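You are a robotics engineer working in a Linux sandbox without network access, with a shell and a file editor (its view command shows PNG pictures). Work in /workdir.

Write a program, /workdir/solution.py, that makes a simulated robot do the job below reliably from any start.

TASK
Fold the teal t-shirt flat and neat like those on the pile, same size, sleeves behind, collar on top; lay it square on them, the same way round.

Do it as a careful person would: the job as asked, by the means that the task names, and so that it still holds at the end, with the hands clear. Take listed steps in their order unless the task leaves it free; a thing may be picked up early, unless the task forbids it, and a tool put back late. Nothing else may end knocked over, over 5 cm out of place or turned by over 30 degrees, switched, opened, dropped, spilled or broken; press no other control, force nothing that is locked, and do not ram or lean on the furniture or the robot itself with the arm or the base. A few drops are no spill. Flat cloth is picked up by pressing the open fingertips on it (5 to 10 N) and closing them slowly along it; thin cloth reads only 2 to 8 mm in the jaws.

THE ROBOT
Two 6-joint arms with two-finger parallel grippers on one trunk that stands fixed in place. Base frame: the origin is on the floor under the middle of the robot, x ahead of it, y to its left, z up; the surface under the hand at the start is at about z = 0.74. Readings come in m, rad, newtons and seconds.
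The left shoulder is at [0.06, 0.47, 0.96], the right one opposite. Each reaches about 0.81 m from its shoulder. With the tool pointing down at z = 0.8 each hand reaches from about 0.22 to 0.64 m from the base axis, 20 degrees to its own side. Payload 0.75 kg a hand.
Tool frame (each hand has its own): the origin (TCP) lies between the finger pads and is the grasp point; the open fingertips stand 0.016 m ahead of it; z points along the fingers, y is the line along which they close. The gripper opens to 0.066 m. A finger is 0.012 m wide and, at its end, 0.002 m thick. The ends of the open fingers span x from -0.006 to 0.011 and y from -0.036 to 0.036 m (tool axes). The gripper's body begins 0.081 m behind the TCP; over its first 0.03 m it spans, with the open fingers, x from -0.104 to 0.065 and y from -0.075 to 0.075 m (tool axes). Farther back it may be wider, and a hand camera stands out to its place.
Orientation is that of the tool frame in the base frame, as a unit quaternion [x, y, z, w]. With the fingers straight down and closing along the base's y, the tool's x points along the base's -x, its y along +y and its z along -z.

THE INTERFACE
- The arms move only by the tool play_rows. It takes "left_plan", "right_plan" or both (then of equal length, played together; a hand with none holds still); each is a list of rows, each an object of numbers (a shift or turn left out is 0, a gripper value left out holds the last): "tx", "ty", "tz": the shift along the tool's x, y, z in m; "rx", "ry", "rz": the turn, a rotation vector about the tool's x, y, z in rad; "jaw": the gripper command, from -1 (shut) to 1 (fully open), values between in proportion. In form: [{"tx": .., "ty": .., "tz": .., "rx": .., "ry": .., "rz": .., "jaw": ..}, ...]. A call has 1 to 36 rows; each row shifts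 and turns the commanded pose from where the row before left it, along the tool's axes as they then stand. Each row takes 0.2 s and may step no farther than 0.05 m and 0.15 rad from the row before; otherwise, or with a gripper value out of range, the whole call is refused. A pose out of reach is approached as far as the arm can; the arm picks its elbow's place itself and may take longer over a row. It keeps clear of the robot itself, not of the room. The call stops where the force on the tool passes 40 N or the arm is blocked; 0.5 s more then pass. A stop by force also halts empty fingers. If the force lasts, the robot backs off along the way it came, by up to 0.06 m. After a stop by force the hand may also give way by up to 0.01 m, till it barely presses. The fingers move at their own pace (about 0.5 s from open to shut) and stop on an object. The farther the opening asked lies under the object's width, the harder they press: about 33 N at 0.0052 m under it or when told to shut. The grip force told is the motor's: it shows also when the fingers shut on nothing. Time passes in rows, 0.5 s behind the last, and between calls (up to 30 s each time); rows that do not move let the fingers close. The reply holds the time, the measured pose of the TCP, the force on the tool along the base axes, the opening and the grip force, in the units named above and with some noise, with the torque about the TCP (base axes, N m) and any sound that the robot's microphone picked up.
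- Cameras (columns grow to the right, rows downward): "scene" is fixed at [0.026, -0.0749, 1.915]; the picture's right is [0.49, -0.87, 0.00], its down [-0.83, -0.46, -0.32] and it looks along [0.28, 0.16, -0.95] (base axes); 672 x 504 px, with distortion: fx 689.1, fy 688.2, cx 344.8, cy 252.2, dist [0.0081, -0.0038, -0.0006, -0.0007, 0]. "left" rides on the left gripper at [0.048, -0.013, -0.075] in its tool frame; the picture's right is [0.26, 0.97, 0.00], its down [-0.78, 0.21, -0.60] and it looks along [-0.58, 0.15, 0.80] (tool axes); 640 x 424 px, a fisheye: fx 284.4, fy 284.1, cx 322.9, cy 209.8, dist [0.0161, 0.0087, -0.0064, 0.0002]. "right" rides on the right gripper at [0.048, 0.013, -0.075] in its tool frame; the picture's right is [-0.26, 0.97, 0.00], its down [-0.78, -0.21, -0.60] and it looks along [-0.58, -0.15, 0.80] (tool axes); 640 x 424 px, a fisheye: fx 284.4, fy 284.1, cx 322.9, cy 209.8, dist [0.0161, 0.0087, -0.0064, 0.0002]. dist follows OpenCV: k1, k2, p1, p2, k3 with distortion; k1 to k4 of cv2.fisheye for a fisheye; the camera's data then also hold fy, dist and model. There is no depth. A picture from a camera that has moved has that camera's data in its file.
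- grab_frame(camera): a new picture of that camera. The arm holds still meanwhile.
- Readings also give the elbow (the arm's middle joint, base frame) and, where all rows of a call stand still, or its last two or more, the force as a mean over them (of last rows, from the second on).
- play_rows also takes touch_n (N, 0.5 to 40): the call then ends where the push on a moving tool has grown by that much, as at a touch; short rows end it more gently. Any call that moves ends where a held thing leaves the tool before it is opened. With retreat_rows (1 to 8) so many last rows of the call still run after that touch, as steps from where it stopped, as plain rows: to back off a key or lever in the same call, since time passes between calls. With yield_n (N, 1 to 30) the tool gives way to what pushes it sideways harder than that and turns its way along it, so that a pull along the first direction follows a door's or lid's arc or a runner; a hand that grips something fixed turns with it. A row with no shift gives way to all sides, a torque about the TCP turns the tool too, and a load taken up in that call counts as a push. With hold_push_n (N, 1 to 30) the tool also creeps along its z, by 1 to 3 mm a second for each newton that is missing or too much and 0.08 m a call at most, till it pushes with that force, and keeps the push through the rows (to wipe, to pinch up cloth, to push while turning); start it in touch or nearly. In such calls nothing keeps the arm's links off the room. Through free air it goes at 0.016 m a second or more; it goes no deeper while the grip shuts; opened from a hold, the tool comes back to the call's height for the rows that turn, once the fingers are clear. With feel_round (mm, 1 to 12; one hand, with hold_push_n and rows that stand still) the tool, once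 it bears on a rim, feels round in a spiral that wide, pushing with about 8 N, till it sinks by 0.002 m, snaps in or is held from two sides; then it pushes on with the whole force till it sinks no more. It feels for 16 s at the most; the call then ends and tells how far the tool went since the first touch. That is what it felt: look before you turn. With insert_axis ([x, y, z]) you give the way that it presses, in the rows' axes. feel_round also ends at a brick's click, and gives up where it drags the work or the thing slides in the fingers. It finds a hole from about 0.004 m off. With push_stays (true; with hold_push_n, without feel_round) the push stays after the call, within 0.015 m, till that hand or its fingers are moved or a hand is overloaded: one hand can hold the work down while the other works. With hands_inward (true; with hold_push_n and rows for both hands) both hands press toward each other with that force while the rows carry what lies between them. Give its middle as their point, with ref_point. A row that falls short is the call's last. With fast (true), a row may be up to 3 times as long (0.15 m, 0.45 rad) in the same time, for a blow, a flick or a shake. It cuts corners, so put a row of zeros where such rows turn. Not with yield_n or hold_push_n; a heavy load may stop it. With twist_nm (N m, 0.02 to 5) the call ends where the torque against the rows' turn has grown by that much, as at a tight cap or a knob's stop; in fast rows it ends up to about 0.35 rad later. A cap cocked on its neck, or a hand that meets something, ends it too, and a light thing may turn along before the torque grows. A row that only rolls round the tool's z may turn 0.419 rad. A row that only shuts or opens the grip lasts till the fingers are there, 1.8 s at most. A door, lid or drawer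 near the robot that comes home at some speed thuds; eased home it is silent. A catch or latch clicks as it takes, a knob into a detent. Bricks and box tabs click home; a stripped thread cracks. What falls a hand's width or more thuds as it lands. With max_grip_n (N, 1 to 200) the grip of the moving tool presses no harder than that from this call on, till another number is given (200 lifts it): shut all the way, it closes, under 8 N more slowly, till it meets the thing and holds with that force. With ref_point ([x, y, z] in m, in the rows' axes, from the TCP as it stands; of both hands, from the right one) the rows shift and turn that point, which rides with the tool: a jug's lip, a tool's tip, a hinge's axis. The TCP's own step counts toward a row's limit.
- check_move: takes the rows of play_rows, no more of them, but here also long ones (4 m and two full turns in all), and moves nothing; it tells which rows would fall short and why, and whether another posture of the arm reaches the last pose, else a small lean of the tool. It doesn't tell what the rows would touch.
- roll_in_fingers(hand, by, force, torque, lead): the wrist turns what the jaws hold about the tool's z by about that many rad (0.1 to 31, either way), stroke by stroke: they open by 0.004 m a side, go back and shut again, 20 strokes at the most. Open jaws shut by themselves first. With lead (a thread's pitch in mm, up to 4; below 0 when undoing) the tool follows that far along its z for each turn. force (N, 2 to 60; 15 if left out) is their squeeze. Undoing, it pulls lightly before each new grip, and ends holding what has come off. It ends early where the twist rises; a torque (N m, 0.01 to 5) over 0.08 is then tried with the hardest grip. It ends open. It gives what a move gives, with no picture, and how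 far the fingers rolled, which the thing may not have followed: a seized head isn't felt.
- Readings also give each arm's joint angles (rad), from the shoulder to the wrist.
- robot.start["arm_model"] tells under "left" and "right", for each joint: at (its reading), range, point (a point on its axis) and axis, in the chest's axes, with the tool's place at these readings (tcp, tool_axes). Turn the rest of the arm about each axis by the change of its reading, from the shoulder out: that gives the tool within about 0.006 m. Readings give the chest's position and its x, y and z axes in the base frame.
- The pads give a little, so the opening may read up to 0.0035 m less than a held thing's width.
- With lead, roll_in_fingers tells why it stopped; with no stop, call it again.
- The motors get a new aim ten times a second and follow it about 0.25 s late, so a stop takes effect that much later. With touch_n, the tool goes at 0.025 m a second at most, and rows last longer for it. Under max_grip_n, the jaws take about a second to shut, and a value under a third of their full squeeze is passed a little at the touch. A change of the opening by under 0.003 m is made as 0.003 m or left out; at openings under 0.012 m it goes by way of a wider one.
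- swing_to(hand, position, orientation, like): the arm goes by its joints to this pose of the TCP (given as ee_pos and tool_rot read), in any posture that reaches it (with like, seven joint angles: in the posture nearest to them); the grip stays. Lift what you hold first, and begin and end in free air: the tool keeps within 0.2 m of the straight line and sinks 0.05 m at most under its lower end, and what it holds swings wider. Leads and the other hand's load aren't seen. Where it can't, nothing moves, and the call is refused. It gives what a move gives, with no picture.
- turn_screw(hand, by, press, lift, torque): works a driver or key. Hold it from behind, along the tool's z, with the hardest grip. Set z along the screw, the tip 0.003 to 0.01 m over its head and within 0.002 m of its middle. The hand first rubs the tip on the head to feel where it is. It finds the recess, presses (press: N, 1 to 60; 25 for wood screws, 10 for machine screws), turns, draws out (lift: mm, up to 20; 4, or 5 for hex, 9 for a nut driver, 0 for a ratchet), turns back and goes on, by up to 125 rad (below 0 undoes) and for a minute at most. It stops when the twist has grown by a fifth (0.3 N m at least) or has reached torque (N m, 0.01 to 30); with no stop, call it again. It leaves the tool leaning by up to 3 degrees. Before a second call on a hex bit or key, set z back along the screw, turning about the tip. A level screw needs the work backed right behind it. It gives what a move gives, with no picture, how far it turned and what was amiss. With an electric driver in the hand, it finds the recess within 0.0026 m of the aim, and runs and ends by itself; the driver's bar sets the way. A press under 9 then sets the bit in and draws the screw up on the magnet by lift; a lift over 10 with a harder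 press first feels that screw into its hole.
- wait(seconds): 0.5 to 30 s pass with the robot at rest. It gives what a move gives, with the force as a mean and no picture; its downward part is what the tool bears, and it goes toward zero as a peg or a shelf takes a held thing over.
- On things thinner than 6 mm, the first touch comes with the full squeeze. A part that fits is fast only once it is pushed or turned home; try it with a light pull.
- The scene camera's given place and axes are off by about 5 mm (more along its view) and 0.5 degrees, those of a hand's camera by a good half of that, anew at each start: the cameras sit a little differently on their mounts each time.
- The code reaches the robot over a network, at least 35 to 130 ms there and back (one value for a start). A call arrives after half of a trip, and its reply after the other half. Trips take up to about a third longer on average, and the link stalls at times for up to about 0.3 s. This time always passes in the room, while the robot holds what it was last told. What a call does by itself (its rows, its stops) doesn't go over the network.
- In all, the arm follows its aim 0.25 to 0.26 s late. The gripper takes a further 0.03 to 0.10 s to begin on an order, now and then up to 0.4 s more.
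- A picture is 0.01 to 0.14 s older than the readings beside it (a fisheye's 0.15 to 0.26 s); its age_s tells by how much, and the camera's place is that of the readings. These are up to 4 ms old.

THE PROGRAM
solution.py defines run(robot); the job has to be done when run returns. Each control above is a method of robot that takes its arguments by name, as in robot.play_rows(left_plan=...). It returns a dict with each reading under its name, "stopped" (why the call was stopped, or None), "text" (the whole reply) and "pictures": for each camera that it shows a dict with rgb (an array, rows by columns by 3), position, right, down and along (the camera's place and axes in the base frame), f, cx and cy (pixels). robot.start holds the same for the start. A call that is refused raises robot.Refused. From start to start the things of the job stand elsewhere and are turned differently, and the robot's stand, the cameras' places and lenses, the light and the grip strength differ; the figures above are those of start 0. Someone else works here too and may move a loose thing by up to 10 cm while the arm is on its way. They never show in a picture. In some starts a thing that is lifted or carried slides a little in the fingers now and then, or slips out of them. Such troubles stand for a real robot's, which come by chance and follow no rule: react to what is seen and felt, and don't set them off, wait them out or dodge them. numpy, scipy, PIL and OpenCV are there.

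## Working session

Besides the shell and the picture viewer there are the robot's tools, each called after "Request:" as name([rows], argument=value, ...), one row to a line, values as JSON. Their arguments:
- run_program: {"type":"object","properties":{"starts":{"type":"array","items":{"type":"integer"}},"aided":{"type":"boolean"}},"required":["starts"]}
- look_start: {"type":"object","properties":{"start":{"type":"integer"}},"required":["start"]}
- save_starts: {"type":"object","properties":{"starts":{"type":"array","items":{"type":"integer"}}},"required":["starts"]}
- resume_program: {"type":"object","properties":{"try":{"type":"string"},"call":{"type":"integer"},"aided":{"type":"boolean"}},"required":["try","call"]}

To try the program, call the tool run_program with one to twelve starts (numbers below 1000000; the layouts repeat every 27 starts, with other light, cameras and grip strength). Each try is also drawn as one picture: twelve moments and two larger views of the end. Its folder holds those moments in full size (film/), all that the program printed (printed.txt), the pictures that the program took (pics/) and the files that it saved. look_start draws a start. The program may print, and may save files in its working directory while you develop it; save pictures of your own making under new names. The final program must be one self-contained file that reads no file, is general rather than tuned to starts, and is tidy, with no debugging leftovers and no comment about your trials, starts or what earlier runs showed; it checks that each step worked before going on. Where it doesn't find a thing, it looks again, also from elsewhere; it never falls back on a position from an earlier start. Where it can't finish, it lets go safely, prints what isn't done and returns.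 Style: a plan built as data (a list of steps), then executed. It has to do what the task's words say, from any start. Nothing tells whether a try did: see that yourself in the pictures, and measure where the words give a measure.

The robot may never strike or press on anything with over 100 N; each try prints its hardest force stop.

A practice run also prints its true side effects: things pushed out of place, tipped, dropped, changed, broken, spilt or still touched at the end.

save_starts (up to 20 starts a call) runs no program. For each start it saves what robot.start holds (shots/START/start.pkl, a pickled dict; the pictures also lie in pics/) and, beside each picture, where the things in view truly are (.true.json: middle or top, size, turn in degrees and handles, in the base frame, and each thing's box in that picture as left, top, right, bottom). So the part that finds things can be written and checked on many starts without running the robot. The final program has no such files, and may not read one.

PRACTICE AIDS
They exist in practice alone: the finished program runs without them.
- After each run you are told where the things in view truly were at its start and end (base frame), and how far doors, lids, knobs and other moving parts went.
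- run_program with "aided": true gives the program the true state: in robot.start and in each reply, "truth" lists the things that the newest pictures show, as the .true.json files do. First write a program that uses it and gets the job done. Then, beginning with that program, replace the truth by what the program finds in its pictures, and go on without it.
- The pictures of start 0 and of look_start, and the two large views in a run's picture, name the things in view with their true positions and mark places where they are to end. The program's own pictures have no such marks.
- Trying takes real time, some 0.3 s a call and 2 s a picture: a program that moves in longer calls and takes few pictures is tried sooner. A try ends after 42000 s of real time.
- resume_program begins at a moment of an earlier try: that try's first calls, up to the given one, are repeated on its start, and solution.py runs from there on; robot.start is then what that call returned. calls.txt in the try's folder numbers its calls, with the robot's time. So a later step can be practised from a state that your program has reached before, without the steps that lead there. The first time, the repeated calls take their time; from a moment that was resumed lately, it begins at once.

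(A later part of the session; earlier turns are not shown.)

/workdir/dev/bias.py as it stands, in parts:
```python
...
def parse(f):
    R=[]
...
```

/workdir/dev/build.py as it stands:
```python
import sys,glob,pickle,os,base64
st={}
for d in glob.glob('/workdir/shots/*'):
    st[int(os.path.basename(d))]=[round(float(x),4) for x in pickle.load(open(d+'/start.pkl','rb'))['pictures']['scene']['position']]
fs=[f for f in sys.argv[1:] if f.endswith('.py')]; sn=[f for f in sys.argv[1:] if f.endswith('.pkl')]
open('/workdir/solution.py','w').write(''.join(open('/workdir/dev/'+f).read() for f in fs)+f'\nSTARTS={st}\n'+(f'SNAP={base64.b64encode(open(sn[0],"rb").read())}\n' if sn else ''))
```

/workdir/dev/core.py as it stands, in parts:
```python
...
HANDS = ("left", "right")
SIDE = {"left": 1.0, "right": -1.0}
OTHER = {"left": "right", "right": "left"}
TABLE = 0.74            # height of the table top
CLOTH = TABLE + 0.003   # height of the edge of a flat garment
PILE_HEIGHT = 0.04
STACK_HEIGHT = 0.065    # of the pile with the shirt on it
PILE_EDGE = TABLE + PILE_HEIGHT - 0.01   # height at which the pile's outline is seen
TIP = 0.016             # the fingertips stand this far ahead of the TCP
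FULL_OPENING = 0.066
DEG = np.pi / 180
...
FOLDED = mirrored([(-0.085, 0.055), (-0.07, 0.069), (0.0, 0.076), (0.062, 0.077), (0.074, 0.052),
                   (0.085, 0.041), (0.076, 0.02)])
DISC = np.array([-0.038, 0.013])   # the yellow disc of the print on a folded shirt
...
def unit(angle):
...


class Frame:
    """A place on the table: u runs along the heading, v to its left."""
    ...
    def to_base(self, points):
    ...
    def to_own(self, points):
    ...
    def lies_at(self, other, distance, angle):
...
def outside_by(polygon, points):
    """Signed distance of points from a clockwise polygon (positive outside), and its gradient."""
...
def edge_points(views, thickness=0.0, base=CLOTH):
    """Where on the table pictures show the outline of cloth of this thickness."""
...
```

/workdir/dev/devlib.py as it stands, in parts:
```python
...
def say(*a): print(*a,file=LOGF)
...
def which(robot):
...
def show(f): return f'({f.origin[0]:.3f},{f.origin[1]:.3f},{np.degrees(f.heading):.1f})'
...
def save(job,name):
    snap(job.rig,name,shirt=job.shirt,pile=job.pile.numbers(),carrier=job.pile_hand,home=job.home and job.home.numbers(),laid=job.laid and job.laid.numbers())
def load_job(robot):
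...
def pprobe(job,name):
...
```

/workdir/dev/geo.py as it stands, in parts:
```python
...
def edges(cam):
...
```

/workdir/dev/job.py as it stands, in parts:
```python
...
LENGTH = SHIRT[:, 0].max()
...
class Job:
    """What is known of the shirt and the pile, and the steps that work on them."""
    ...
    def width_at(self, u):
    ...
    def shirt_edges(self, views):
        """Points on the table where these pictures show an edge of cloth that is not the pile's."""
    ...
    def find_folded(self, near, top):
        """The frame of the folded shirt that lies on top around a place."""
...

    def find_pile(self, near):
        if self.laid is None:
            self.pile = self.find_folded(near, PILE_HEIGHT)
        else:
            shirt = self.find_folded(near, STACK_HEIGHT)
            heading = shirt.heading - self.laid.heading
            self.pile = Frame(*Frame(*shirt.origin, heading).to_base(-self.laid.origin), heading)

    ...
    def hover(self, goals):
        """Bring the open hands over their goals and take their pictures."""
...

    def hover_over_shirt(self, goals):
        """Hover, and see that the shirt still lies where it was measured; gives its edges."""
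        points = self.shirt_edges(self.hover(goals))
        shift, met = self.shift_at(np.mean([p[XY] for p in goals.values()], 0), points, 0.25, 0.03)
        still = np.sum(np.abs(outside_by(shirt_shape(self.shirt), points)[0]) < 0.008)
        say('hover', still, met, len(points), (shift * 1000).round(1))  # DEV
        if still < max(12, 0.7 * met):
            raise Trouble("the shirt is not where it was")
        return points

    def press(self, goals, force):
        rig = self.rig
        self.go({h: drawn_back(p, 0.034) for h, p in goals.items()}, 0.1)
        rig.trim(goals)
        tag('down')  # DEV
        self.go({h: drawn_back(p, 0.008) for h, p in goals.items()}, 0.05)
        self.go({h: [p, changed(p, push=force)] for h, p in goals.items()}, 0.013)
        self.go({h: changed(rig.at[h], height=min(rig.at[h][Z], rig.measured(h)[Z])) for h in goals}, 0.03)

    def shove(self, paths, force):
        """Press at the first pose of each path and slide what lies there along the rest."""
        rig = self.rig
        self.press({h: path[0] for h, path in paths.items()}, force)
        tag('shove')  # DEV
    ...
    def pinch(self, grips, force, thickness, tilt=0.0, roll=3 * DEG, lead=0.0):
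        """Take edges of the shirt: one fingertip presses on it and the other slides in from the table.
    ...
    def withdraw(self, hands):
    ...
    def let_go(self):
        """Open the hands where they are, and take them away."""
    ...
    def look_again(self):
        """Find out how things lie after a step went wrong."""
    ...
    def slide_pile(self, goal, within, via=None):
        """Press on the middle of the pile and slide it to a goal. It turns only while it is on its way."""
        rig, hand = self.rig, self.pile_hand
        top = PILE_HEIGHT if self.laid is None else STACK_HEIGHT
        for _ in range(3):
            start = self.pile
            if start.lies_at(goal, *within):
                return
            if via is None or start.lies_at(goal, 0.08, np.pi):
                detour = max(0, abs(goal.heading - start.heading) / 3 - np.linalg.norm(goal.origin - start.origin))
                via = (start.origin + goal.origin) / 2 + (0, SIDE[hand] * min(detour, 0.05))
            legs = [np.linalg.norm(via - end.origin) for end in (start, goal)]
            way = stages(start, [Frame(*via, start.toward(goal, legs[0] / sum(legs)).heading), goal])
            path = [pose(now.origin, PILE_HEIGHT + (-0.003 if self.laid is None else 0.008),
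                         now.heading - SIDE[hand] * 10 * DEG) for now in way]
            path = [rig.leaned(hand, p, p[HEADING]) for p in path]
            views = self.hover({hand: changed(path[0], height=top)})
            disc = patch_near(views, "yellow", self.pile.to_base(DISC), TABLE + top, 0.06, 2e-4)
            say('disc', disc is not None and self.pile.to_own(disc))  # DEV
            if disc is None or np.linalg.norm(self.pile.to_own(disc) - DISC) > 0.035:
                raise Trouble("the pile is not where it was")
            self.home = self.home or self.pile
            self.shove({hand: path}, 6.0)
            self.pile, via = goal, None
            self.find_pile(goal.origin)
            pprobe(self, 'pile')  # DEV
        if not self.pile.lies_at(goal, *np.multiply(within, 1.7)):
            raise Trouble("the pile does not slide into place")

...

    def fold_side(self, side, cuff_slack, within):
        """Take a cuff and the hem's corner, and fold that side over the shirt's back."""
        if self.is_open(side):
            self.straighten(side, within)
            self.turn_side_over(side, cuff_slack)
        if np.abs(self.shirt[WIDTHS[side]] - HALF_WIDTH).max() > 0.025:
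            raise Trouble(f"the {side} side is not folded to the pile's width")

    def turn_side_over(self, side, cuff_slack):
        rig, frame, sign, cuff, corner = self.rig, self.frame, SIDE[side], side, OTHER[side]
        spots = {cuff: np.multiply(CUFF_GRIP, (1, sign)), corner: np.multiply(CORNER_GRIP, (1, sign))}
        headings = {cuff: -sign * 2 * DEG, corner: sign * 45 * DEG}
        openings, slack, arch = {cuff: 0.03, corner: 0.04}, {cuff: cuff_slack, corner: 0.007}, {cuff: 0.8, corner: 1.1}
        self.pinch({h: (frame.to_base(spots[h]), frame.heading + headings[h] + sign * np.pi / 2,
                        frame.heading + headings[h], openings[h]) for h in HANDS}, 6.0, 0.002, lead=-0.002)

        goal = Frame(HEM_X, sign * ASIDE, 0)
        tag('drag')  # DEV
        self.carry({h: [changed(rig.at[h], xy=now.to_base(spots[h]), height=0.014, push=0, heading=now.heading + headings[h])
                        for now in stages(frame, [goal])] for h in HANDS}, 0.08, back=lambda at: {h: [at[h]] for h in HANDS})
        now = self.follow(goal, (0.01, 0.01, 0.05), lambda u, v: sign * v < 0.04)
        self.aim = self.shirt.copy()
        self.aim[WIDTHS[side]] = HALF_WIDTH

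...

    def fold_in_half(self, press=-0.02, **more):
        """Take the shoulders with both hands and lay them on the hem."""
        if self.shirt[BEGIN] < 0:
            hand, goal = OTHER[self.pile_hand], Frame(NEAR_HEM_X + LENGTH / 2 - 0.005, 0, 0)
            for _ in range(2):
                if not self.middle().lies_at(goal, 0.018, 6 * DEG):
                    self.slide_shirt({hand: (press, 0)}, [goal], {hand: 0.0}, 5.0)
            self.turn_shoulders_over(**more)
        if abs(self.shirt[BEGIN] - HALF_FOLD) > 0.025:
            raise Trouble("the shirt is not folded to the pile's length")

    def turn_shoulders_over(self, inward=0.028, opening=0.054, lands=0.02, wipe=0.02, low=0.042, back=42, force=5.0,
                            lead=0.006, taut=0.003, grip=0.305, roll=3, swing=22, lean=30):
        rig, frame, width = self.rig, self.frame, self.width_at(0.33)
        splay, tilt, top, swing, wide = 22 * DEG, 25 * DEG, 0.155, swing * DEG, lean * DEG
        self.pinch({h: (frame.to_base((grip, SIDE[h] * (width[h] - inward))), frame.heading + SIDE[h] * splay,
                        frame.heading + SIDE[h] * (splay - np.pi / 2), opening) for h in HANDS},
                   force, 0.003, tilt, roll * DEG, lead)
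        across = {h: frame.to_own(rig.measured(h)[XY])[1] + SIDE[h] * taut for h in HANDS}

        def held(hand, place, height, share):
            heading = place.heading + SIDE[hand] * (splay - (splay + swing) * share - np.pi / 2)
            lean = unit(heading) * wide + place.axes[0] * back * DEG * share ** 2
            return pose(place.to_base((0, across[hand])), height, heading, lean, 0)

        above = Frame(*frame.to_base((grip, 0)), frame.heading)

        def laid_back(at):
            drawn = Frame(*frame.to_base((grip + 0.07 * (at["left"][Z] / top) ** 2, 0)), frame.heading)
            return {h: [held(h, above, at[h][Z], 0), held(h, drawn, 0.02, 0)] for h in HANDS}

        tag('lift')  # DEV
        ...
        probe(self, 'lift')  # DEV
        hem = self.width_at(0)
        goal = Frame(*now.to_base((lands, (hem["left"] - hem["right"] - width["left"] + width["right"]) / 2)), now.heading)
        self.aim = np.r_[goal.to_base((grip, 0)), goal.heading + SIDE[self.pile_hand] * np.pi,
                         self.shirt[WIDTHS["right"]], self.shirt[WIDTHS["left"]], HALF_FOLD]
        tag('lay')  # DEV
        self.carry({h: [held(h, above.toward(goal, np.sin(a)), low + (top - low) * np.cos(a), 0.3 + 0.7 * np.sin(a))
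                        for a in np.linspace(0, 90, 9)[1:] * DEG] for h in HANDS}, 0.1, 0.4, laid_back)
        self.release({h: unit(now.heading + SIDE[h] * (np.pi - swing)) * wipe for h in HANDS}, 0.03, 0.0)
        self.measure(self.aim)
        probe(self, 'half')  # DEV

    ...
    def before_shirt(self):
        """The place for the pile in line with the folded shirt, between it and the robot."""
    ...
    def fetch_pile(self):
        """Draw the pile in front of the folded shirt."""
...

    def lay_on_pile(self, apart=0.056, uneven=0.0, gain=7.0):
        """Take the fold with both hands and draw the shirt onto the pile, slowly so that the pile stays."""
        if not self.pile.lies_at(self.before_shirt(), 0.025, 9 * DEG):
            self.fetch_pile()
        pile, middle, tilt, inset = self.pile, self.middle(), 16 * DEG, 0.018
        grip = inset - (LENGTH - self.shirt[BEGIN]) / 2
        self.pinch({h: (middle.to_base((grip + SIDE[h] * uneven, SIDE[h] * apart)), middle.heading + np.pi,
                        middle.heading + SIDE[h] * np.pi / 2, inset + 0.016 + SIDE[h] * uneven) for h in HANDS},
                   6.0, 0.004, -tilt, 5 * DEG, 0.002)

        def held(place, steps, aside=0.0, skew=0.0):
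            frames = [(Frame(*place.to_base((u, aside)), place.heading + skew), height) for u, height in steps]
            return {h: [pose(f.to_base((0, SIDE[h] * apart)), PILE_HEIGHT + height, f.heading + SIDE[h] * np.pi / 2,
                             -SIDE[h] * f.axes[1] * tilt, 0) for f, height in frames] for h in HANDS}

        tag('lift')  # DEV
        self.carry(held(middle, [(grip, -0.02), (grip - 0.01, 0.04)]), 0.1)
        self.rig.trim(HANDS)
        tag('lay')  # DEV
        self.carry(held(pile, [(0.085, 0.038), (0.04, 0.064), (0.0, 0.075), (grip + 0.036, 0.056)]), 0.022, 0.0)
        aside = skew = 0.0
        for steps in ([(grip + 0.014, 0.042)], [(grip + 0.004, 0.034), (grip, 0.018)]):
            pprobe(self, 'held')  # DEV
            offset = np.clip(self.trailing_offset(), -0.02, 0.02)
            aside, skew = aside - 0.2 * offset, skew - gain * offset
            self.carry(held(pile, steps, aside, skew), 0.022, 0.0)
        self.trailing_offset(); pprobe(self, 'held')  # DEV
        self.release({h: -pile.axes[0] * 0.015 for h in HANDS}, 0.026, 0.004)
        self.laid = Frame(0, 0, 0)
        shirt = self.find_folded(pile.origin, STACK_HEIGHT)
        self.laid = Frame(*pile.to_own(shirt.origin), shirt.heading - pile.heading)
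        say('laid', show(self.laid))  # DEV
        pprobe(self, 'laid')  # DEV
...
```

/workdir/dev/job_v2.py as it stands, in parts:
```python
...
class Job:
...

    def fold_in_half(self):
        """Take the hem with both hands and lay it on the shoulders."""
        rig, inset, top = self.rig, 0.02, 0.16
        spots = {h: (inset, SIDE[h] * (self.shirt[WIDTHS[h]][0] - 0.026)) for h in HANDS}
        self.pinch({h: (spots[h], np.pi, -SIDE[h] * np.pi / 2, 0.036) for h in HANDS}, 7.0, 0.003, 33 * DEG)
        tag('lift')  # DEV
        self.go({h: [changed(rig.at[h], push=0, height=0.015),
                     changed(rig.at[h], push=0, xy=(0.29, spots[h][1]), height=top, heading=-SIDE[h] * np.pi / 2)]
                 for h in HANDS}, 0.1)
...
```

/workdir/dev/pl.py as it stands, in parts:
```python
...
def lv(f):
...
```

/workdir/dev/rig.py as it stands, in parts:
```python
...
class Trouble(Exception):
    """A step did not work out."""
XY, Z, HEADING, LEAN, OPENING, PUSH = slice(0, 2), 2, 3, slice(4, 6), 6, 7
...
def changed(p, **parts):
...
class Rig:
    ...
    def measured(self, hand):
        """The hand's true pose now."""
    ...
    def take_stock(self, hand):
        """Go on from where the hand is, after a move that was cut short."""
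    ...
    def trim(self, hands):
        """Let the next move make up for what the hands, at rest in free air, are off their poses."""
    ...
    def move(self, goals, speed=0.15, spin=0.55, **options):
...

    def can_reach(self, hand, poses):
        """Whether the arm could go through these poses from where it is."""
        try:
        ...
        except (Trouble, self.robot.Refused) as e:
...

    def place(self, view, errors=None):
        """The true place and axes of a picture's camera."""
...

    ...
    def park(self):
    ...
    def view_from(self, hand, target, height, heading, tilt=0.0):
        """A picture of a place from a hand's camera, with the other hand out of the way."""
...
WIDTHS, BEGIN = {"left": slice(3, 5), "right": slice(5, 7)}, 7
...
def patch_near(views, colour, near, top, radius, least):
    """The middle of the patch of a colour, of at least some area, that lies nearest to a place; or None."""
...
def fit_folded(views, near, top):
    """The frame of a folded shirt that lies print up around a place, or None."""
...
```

```bash
cd /workdir/dev && cp job.py job_v10.py && python3 - <<'EOF'
s=open('job.py').read()
def rep(a,b,n=1):
    global s
    assert s.count(a)==n,(a,s.count(a))
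    s=s.replace(a,b)
rep('''    def fold_side(self, side, cuff_slack, within):
        """Take a cuff and the hem's corner, and fold that side over the shirt's back."""
''','''    def fold_side(self, by_pile, cuff_slack, within):
        """Take a cuff and the hem's corner, and fold that side over the shirt's back."""
        side = self.pile_hand if by_pile else OTHER[self.pile_hand]
''')
rep('def fold_in_half(self, press=-0.02, **more):','def fold_in_half(self):')
rep('{hand: (press, 0)}','{hand: (-0.02, 0)}')
rep('self.turn_shoulders_over(**more)','self.turn_shoulders_over()')
rep('''    def turn_shoulders_over(self, inward=0.028, opening=0.054, lands=0.02, wipe=0.02, low=0.042, back=42, force=5.0,
                            lead=0.006, taut=0.003, grip=0.305, roll=3, swing=22, lean=30):
        rig, frame, width = self.rig, self.frame, self.width_at(0.33)
        splay, tilt, top, swing, wide = 22 * DEG, 25 * DEG, 0.155, swing * DEG, lean * DEG
        self.pinch({h: (frame.to_base((grip, SIDE[h] * (width[h] - inward))), frame.heading + SIDE[h] * splay,
                        frame.heading + SIDE[h] * (splay - np.pi / 2), opening) for h in HANDS},
                   force, 0.003, tilt, roll * DEG, lead)
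        across = {h: frame.to_own(rig.measured(h)[XY])[1] + SIDE[h] * taut for h in HANDS}

        def held(hand, place, height, share):
            heading = place.heading + SIDE[hand] * (splay - (splay + swing) * share - np.pi / 2)
            lean = unit(heading) * wide + place.axes[0] * back * DEG * share ** 2
''','''    def turn_shoulders_over(self):
        rig, frame, width = self.rig, self.frame, self.width_at(0.33)
        grip, lands, top, low, splay, back = 0.305, 0.021, 0.155, 0.042, 22 * DEG, 20 * DEG
        low, back = V.get('low', low), V.get('back', back)  # DEV
        self.pinch({h: (frame.to_base((grip, SIDE[h] * (width[h] - 0.028))), frame.heading + SIDE[h] * splay,
                        frame.heading + SIDE[h] * (splay - np.pi / 2), 0.054) for h in HANDS},
                   force=5.0, thickness=0.003, tilt=25 * DEG, lead=0.006)
        across = {h: frame.to_own(rig.measured(h)[XY])[1] + SIDE[h] * 0.003 for h in HANDS}

        def held(hand, place, height, share):
            """The hands lean apart so that their bodies keep clear, and turn over with the cloth."""
            heading = place.heading + SIDE[hand] * (splay * (1 - 2 * share) - np.pi / 2)
            lean = unit(heading) * 31 * DEG + place.axes[0] * back * share ** 2
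''')
rep("unit(now.heading + SIDE[h] * (np.pi - swing)) * wipe for h in HANDS}","unit(now.heading + SIDE[h] * (np.pi - splay)) * 0.02 for h in HANDS}")
rep('''frame.heading + headings[h], openings[h]) for h in HANDS}, 6.0, 0.002, lead=-0.002)''','''frame.heading + headings[h], openings[h]) for h in HANDS},
                   force=6.0, thickness=0.002, lead=-0.002)''')

# pile check at the hover
rep('''    def hover_over_shirt(self, goals):
        """Hover, and see that the shirt still lies where it was measured; gives its edges."""
        points = self.shirt_edges(self.hover(goals))
''','''    def hover_over_shirt(self, goals):
        """Hover, and see that the shirt, and the pile if next to it, still lie as measured; gives the shirt's edges."""
        views = self.hover(goals)
        if self.pile.lies_at(self.before_shirt(), 0.05, np.pi) and (self.pile_drift(views) or 0) > 0.035:
            raise Trouble("the pile is not where it was")
        points = self.shirt_edges(views)
''')
rep('''    def find_pile(self, near):
''','''    def pile_drift(self, views):
        """How far the print on top of the pile is seen from its place; None where it does not show."""
        top = PILE_HEIGHT if self.laid is None else STACK_HEIGHT
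        disc = patch_near(views, "yellow", self.pile.to_base(DISC), TABLE + top, 0.12, 2e-4)
        say('disc', disc is not None and self.pile.to_own(disc) - DISC)  # DEV
        return None if disc is None else np.linalg.norm(self.pile.to_own(disc) - DISC)

    def find_pile(self, near):
''')
rep('''            views = self.hover({hand: changed(path[0], height=top)})
            disc = patch_near(views, "yellow", self.pile.to_base(DISC), TABLE + top, 0.06, 2e-4)
            say('disc', disc is not None and self.pile.to_own(disc))  # DEV
            if disc is None or np.linalg.norm(self.pile.to_own(disc) - DISC) > 0.035:
''','''            drift = self.pile_drift(self.hover({hand: changed(path[0], height=top)}))
            if drift is None or drift > 0.035:
''')
rep('''    def lay_on_pile(self, apart=0.056, uneven=0.0, gain=7.0):
        """Take the fold with both hands and draw the shirt onto the pile, slowly so that the pile stays."""
        if not self.pile.lies_at(self.before_shirt(), 0.025, 9 * DEG):
            self.fetch_pile()
        pile, middle, tilt, inset = self.pile, self.middle(), 16 * DEG, 0.018
        grip = inset - (LENGTH - self.shirt[BEGIN]) / 2
        self.pinch({h: (middle.to_base((grip + SIDE[h] * uneven, SIDE[h] * apart)), middle.heading + np.pi,
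                        middle.heading + SIDE[h] * np.pi / 2, inset + 0.016 + SIDE[h] * uneven) for h in HANDS},
                   6.0, 0.004, -tilt, 5 * DEG, 0.002)
''','''    def lay_on_pile(self):
        """Take the fold with both hands and draw the shirt onto the pile, slowly so that the pile stays."""
        if not self.pile.lies_at(self.before_shirt(), 0.025, 9 * DEG):
            self.fetch_pile()
        pile, middle, tilt, inset, apart = self.pile, self.middle(), 16 * DEG, 0.019, 0.054
        grip = inset - (LENGTH - self.shirt[BEGIN]) / 2
        self.pinch({h: (middle.to_base((grip, SIDE[h] * apart)), middle.heading + np.pi,
                        middle.heading + SIDE[h] * np.pi / 2, inset + 0.016) for h in HANDS},
                   force=6.0, thickness=0.004, tilt=-tilt, roll=5 * DEG, lead=0.002)
''')
rep('skew - gain * offset','skew - 7.0 * offset')
open('job.py','w').write(s)
EOF
sed -n '/def lay_on_pile/,$p' job.py; cat endv.py; ls ../runs | tail -30
```

```text
    def lay_on_pile(self):
        """Take the fold with both hands and draw the shirt onto the pile, slowly so that the pile stays."""
        if not self.pile.lies_at(self.before_shirt(), 0.025, 9 * DEG):
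            self.fetch_pile()
        pile, middle, tilt, inset, apart = self.pile, self.middle(), 16 * DEG, 0.019, 0.054
        grip = inset - (LENGTH - self.shirt[BEGIN]) / 2
        self.pinch({h: (middle.to_base((grip, SIDE[h] * apart)), middle.heading + np.pi,
                        middle.heading + SIDE[h] * np.pi / 2, inset + 0.016) for h in HANDS},
                   force=6.0, thickness=0.004, tilt=-tilt, roll=5 * DEG, lead=0.002)

        def held(place, steps, aside=0.0, skew=0.0):
            frames = [(Frame(*place.to_base((u, aside)), place.heading + skew), height) for u, height in steps]
            return {h: [pose(f.to_base((0, SIDE[h] * apart)), PILE_HEIGHT + height, f.heading + SIDE[h] * np.pi / 2,
                             -SIDE[h] * f.axes[1] * tilt, 0) for f, height in frames] for h in HANDS}

        tag('lift')  # DEV
        self.carry(held(middle, [(grip, -0.02), (grip - 0.01, 0.04)]), 0.1)
        self.rig.trim(HANDS)
        tag('lay')  # DEV
        self.carry(held(pile, [(0.085, 0.038), (0.04, 0.064), (0.0, 0.075), (grip + 0.036, 0.056)]), 0.022, 0.0)
        aside = skew = 0.0
        for steps in ([(grip + 0.014, 0.042)], [(grip + 0.004, 0.034), (grip, 0.018)]):
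            pprobe(self, 'held')  # DEV
            offset = np.clip(self.trailing_offset(), -0.02, 0.02)
            aside, skew = aside - 0.2 * offset, skew - 7.0 * offset
            self.carry(held(pile, steps, aside, skew), 0.022, 0.0)
        self.trailing_offset(); pprobe(self, 'held')  # DEV
        self.release({h: -pile.axes[0] * 0.015 for h in HANDS}, 0.026, 0.004)
        self.laid = Frame(0, 0, 0)
        shirt = self.find_folded(pile.origin, STACK_HEIGHT)
        self.laid = Frame(*pile.to_own(shirt.origin), shirt.heading - pile.heading)
        say('laid', show(self.laid))  # DEV
        pprobe(self, 'laid')  # DEV

    def return_pile(self):
        """Slide the pile back to where it lay."""
        if self.home is not None:
            self.slide_pile(self.home, (0.022, 14 * DEG))
        tag('end'); [self.rig.view_from(self.pile_hand, self.pile.origin, 0.24, self.pile.heading + a * DEG) for a in (0, -70, 70)]; pprobe(self, 'laid')  # DEV
        self.rig.park()
"""endv.py which dirs: top views of the end in the true pile frame (which: indices like 012)"""
exec(open('/workdir/dev/pl.py').read().replace("open('core","open('/workdir/dev/core").replace("open('rig","open('/workdir/dev/rig").split("if __name__")[0])
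ims=[]; N=6
for d in sys.argv[2:]:
    l=[x for x in open(d+'/log.txt') if x.startswith('PPROBE laid')]
    if not l: continue
    x,y,a=eval(l[-1].split()[2]); F=Frame(x,y,np.radians(a)); fs=sorted(glob.glob(d+'/v*_end_right.pkl'))[-3:] or sorted(glob.glob(d+'/v*_mid_right.pkl'))[-3:]
    for k in sys.argv[1]:
        im=rect(lv(fs[int(k)]),F,0.797,res=0.00085)[:294,:294].copy(); P=((0.125-FOLDED[:,::-1])/0.00085).astype(np.int32); cv2.polylines(im,[P],True,(0,0,255),1); cv2.putText(im,d.split('/')[-1],(3,14),0,0.5,(0,0,255)); ims.append(im)
while len(ims)%N: ims.append(ims[0]*0)
cv2.imwrite('/workdir/pics/e.png',np.vstack([np.hstack(ims[i:i+N]) for i in range(0,len(ims),N)]))
040_start1
040_start12
040_start14
040_start18
040_start21
040_start22
040_start26
040_start3
040_start4
040_start7
040_start9
041_start0
041_start1
041_start12
041_start14
041_start18
041_start21
041_start22
041_start26
041_start3
041_start4
041_start7
041_start9
042_start0
043_start0
044_start0
045_start0
046_start0
047_start0
048_start0
```

```bash
cd /workdir/dev && cat > /tmp/t.py <<'EOF'
exec(open('/workdir/dev/pl.py').read().replace("open('core","open('/workdir/dev/core").replace("open('rig","open('/workdir/dev/rig").split("if __name__")[0])
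for d in sys.argv[1:]:
    l=[x for x in open(d+'/log.txt') if x.startswith('PPROBE laid')]
    if not l: continue
    x,y,a=eval(l[-1].split()[2]); F=Frame(x,y,np.radians(a)); fs=sorted(glob.glob(d+'/v*_end_right.pkl'))[-3:]
    vs=[lv(f) for f in fs]
    if not vs: continue
    S=fit_folded(vs[:2],F.origin,TABLE+STACK_HEIGHT)
    out=[]
    for v in vs:
        p=edge_points([v],STACK_HEIGHT-0.015); b=outside_by(S.to_base(FOLDED),p)[0]; b=b[b<0.1]
        out.append(f'n={len(b)} p50={np.median(b)*1000:.0f} p90={np.percentile(b,90)*1000:.0f} max={b.max()*1000:.0f}')
    print(d.split('/')[-1],(F.to_own(S.origin)*1000).round(0),round(np.degrees(S.heading-F.heading)),out)
EOF
cd ../runs && python3 /tmp/t.py 041_start* 04[2-8]_start0
```

```text
041_start0 [ 27. -10.] -6 ['n=146 p50=10 p90=22 max=29', 'n=160 p50=11 p90=22 max=29', 'n=131 p50=10 p90=23 max=28']
041_start1 [  2. -23.] -5 ['n=152 p50=5 p90=19 max=28', 'n=143 p50=9 p90=20 max=28', 'n=133 p50=5 p90=19 max=28']
041_start12 [16.  2.] -7 ['n=156 p50=8 p90=14 max=25', 'n=135 p50=9 p90=15 max=24', 'n=126 p50=14 p90=20 max=25']
041_start14 [  7. -10.] -6 ['n=152 p50=7 p90=13 max=23', 'n=137 p50=6 p90=13 max=22', 'n=133 p50=7 p90=14 max=22']
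041_start18 [25. -6.] -4 ['n=148 p50=7 p90=19 max=26', 'n=157 p50=11 p90=18 max=27', 'n=130 p50=10 p90=22 max=29']
041_start21 [10. -3.] 0 ['n=150 p50=8 p90=20 max=29', 'n=135 p50=11 p90=20 max=29', 'n=125 p50=7 p90=24 max=28']
041_start22 [12. -9.] -9 ['n=150 p50=6 p90=14 max=33', 'n=162 p50=8 p90=17 max=33', 'n=136 p50=3 p90=15 max=26']
041_start26 [ 11. -20.] -8 ['n=145 p50=7 p90=17 max=26', 'n=124 p50=11 p90=20 max=25', 'n=130 p50=5 p90=18 max=27']
041_start3 [22. -7.] -15 ['n=150 p50=9 p90=22 max=38', 'n=161 p50=8 p90=28 max=37', 'n=134 p50=9 p90=28 max=33']
041_start4 [-9.  6.] -3 ['n=138 p50=6 p90=16 max=27', 'n=137 p50=7 p90=16 max=25', 'n=118 p50=13 p90=25 max=32']
041_start7 [  9. -20.] -4 ['n=148 p50=8 p90=15 max=27', 'n=145 p50=11 p90=19 max=25', 'n=124 p50=5 p90=17 max=23']
041_start9 [44. -0.] 0 ['n=156 p50=7 p90=22 max=31', 'n=164 p50=12 p90=22 max=32', 'n=141 p50=10 p90=26 max=35']
042_start0 [3. 3.] 1 ['n=136 p50=7 p90=18 max=31', 'n=142 p50=8 p90=16 max=29']
048_start0 [ -4. -10.] -1 ['n=142 p50=7 p90=20 max=22', 'n=138 p50=9 p90=20 max=23', 'n=124 p50=3 p90=23 max=26']
```

```bash
cd /workdir/dev && cat > /tmp/t.py <<'EOF'
exec(open('/workdir/dev/pl.py').read().replace("open('core","open('/workdir/dev/core").replace("open('rig","open('/workdir/dev/rig").split("if __name__")[0])
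for d in sys.argv[1:]:
    l=[x for x in open(d+'/log.txt') if x.startswith('PPROBE laid')]
    if not l: continue
    x,y,a=eval(l[-1].split()[2]); F=Frame(x,y,np.radians(a)); fs=sorted(glob.glob(d+'/v*_end_right.pkl'))[-3:]
    vs=[lv(f) for f in fs]
    if not vs: continue
    out=[]
    for v in vs:
        p=F.to_own(edge_points([v],STACK_HEIGHT-0.01)); p=p[np.abs(p).max(1)<0.2]
        out.append(str((np.percentile(p,[2,98],0).T.ravel()*1000).round(0)))
    print(d.split('/')[-1],out,l[-1].split(')',2)[2].strip())
EOF
cd ../runs && python3 /tmp/t.py 041_start* 04[2-8]_start0; python3 ../dev/endv.py 0 041_start* 04[2-8]_start0
```

```text
041_start0 ['[-86. 111. -93.  80.]', '[-81. 113. -96.  87.]', '[-82. 114. -90.  85.]'] (92,67,5) (83,-46,9) (70,17,7) (61,-28,12) (109,0,-9) (26,-5,11) top 35
041_start1 ['[ -89.   95. -108.   71.]', '[ -86.   93. -111.   72.]', '[ -85.   94. -104.   73.]'] (64,44,8) (59,-67,9) (38,-42,5) (38,-42,17) (94,-22,-3) (3,-13,10) top 29
041_start12 ['[-84. 106. -87.  88.]', '[-77. 106. -88.  89.]', '[-81. 107. -94.  94.]'] (79,55,9) (72,-56,11) (36,-5,5) (50,-10,13) (100,7,-3) (13,7,12) top 34
041_start14 ['[ -88.  100. -101.   71.]', '[-83.  99. -98.  72.]', '[ -84.   99. -106.   70.]'] (92,47,10) (78,-69,10) (33,-52,11) (50,-8,5) (94,-10,6) (9,-8,12) top 41
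041_start18 ['[-83. 114. -88.  82.]', '[-77. 116. -92.  88.]', '[-78. 117. -90.  90.]'] (99,65,2) (87,-36,10) (91,-17,5) (50,-7,15) (115,-2,-4) (31,-2,10) top 33
041_start21 ['[-85.  98. -84.  91.]', '[-86. 100. -87.  93.]', '[-82. 101. -82.  98.]'] (49,40,8) (46,-49,13) (37,21,5) (31,-26,13) (87,-9,2) (-7,-3,11) top 33
041_start22 ['[-84. 101. -95.  74.]', '[ -79.  102. -100.   79.]', '[-80. 102. -87.  71.]'] (90,-44,6) (58,-10,5) (38,-35,16) (97,-13,5) (14,-10,12) top 34
041_start26 ['[ -86.   98. -108.   70.]', '[ -79.   96. -116.   75.]', '[ -79.  100. -101.   73.]'] (80,20,13) (63,-72,11) (46,-62,10) (41,13,5) (88,-17,6) (3,-12,12) top 36
041_start3 ['[-80. 125. -93.  82.]', '[-74. 121. -98.  84.]', '[-75. 122. -87.  88.]'] (88,49,8) (94,-48,8) (42,-45,9) (40,29,6) (104,-8,-8) (19,-7,12) top 35
041_start4 ['[-97.  80. -80.  95.]', '[-94.  78. -78.  93.]', '[-91.  80. -87. 104.]'] (72,68,19) (71,-30,17) (38,0,5) (-25,10,5) (71,13,6) (-7,8,13) top 43
041_start7 ['[ -88.   99. -101.   69.]', '[ -79.   95. -109.   74.]', '[ -82.   96. -102.   70.]'] (83,34,11) (65,-62,12) (37,-34,5) (46,-7,7) (86,-17,8) (2,-11,12) top 40
041_start9 ['[-68. 141. -85.  89.]', '[-66. 142. -88.  95.]', '[-66. 146. -85. 101.]'] (102,71,-11) (113,-30,-7) (97,-41,3) (89,15,4) (123,16,-18) (46,4,9) top 33
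042_start0 ['[-94.  98. -76.  94.]', '[-86.  97. -78.  98.]'] (68,77,12) (68,-28,11) (49,33,7) (40,-13,12) (87,24,1) (3,7,12) top 36
048_start0 ['[-94.  85. -93.  86.]', '[-92.  84. -94.  89.]', '[-91.  87. -89.  89.]'] (62,63,8) (45,-47,11) (34,18,7) (21,-29,11) (81,0,2) (-8,-1,11) top 31
```

View /workdir/pics/e.png

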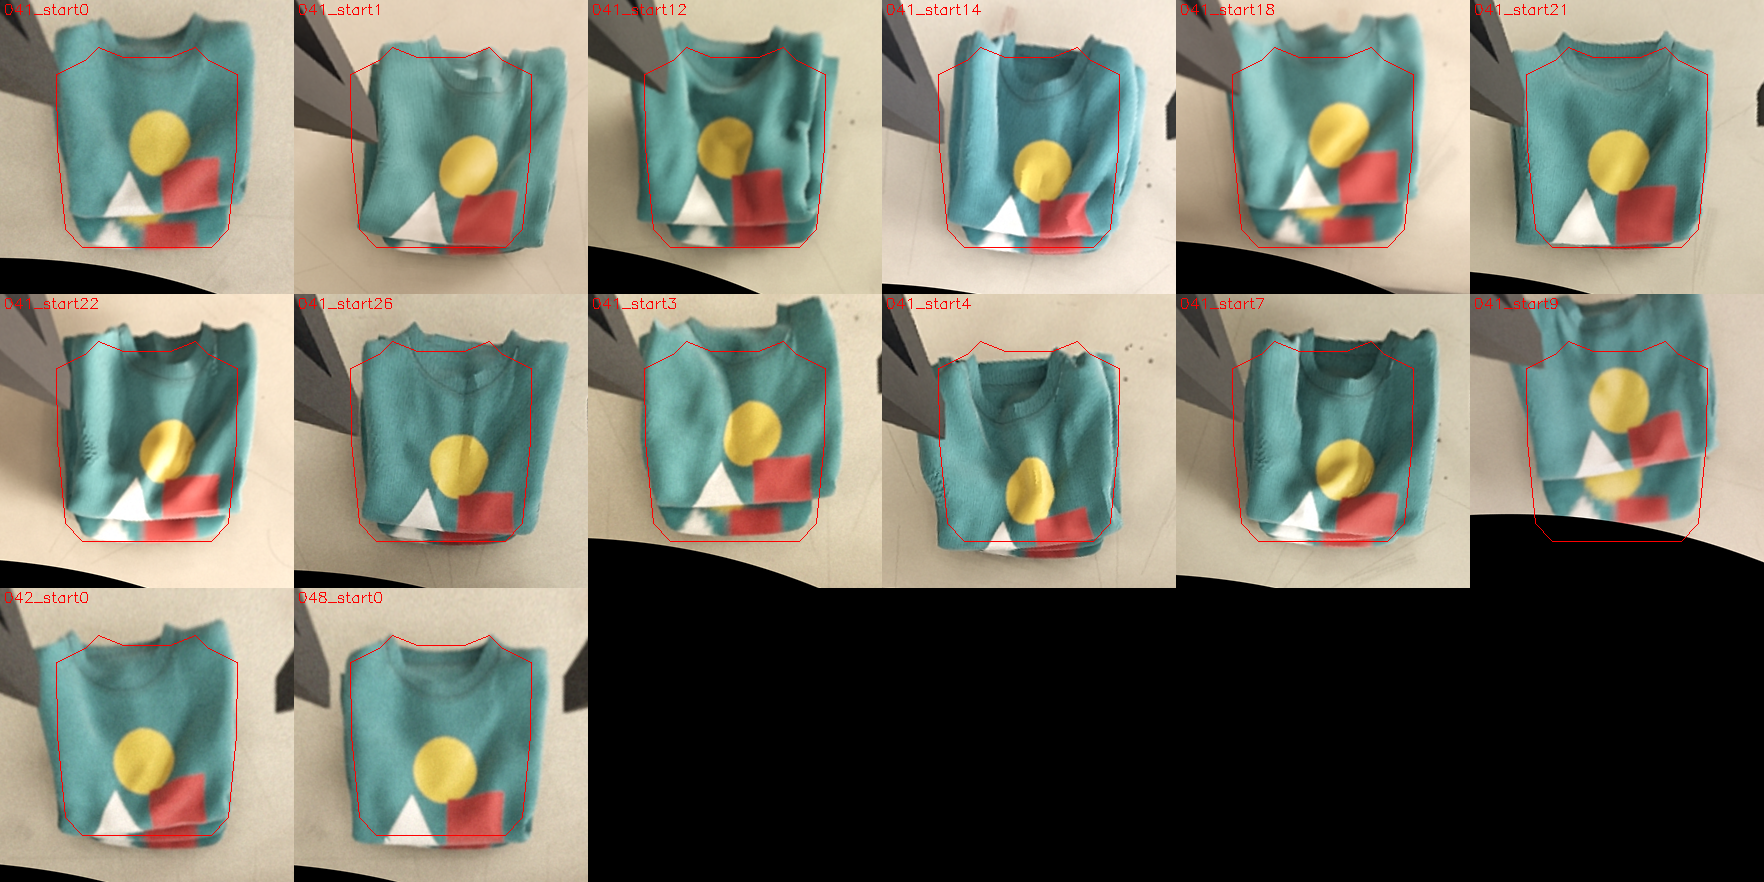

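```bash
cd /workdir/dev && python3 - <<'EOF'
s=open('job.py').read()
def rep(a,b,n=1):
    global s
    assert s.count(a)==n,(a,s.count(a))
    s=s.replace(a,b)
rep('''        self.laid = Frame(0, 0, 0)
        shirt = self.find_folded(pile.origin, STACK_HEIGHT)
        self.laid = Frame(*pile.to_own(shirt.origin), shirt.heading - pile.heading)
        say('laid', show(self.laid))  # DEV
        pprobe(self, 'laid')  # DEV
''','''        self.laid = Frame(0, 0, 0)

    def check_stack(self):
        """See that the shirt lies on the pile, the same way round, and that the two have one outline."""
        pile, shirt = self.pile, self.find_folded(self.pile.origin, STACK_HEIGHT)
        self.laid = Frame(*pile.to_own(shirt.origin), shirt.heading - pile.heading)
        view = self.rig.view_from(self.pile_hand, pile.origin, 0.24, pile.heading)
        outline = pile.to_own(edge_points([view], STACK_HEIGHT - 0.01))
        outline = outline[np.abs(outline).max(1) < 0.2]
        if len(outline) < 30:
            raise Trouble("the outline of the pile does not show")
        size = np.ptp(np.percentile(outline, (2, 98), axis=0), axis=0)
        say('laid', show(self.laid), size)  # DEV
        pprobe(self, 'laid')  # DEV
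        if not shirt.lies_at(pile, 0.028, 14 * DEG) or np.any(size > PILE_SIZE + 0.035):
            raise Trouble("the shirt does not lie square on the pile")
''')
rep('''        rig = self.rig
        low = [h for h in HANDS if rig.at[h][OPENING] < 0.01 or rig.at[h][Z] < 0.08]
        if low:
            rig.move({h: changed(rig.at[h], push=0, height=rig.at[h][Z] + 0.004) for h in low})
            rig.move({h: changed(rig.at[h], opening=max(0.03, rig.at[h][OPENING])) for h in low})
            self.withdraw(low)
        rig.park()
        rig.trim(HANDS)
''','''        rig = self.rig
        low = [h for h in HANDS if rig.at[h][OPENING] < 0.01 or rig.at[h][Z] < 0.08]
        if low:
            try:
                rig.move({h: changed(rig.at[h], push=0, height=rig.at[h][Z] + 0.004) for h in low})
                rig.move({h: changed(rig.at[h], opening=max(0.03, rig.at[h][OPENING])) for h in low})
                self.withdraw(low)
            except (Trouble, rig.robot.Refused):
                rig.back_off(low)
        rig.park()
        rig.trim(HANDS)
''')
s+='''

# ---------------------------------------------------------------- the plan

PLAN = [
    ("find the shirt and the pile", Job.survey, {}),
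    ("make room for the folding", Job.make_room, {}),
    ("fold the side by the pile", Job.fold_side, {"by_pile": True, "cuff_slack": 0.016, "within": 0.014}),
    ("fold the other side", Job.fold_side, {"by_pile": False, "cuff_slack": 0.010, "within": 0.025}),
    ("fold the shirt in half", Job.fold_in_half, {}),
    ("turn it the pile's way round", Job.turn_round, {}),
    ("bring the pile up to it", Job.fetch_pile, {}),
    ("lay it on the pile", Job.lay_on_pile, {}),
    ("have it lie square", Job.check_stack, {}),
    ("put the pile back in its place", Job.return_pile, {}),
]
ATTEMPTS = 3


def carry_out(job, name, action, arguments):
    """Do one step; where it goes wrong, let go, look again and repeat it. Tells whether it was done."""
    for attempt in range(ATTEMPTS):
        say('=====', name, attempt)  # DEV
        try:
            if attempt:
                job.let_go()
                job.look_again()
            job.aim = None
            action(job, **arguments)
            save(job, action.__name__ + str(arguments.get('by_pile', '')))  # DEV
            return True
        except (Trouble, job.rig.robot.Refused) as trouble:
            print(f"Trying to {name}: {trouble}.")
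            say('TROUBLE', trouble)  # DEV
    return False


def run(robot):
    job, undone = Job(robot), list(PLAN)
    variant(robot)  # DEV
    while undone and carry_out(job, *undone[0]):
        undone.pop(0)
    if not undone:
        print("The shirt lies folded on the pile.")
        return
    carry_out(job, "let go", Job.let_go, {})
    if carry_out(job, *PLAN[-1]):
        undone.pop()
    carry_out(job, "let go", Job.let_go, {})
    print("Not done: " + ("; ".join(name for name, _, _ in undone) or "nothing") + ".")
'''
open('job.py','w').write(s)

s=open('rig.py').read()
i=s.index('    def can_reach'); j=s.index('    def place(')
s=s[:i]+'''    def back_off(self, hands):
        """Open the hands and draw them back along their fingers, whatever their poses."""
        self.reading = self.robot.play_rows(**{h + "_plan": [{"jaw": 0.0}] * 2 + [{"tz": -0.02}] * 5 for h in hands})
        for hand in hands:
            self.at[hand] = changed(self.at[hand], opening=FULL_OPENING / 2)
            self.take_stock(hand)

'''+s[j:]
open('rig.py','w').write(s)

s=open('core.py').read()
rep('PILE_HEIGHT = 0.04\n','PILE_HEIGHT = 0.04\nPILE_SIZE = np.array([0.178, 0.163])\n')
open('core.py','w').write(s)
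EOF
cat > e31.py <<'EOF'


V={}
def variant(robot):
    st=which(robot); W={'B':{},'L':dict(low=0.032),'K':dict(back=10*DEG)}
    w={2:'B',5:'L',6:'K',8:'B',10:'L',11:'K',13:'B',15:'L',16:'K',17:'B',19:'L',20:'K'}[st]
    V.update(W[w]); say('VARIANT',w)
EOF
sed -i 's/snap(job.rig,name,shirt=job.shirt,pile=job.pile.numbers()/snap(job.rig,name,shirt=job.shirt,pile=job.pile and job.pile.numbers()/' devlib.py
python3 build.py core.py rig.py devlib.py job.py e31.py && python3 -c "import ast;ast.parse(open('/workdir/solution.py').read())" && grep -n "def run\|def variant" ../solution.py
```

```text
1262:def run(robot):
1278:def variant(robot):
```

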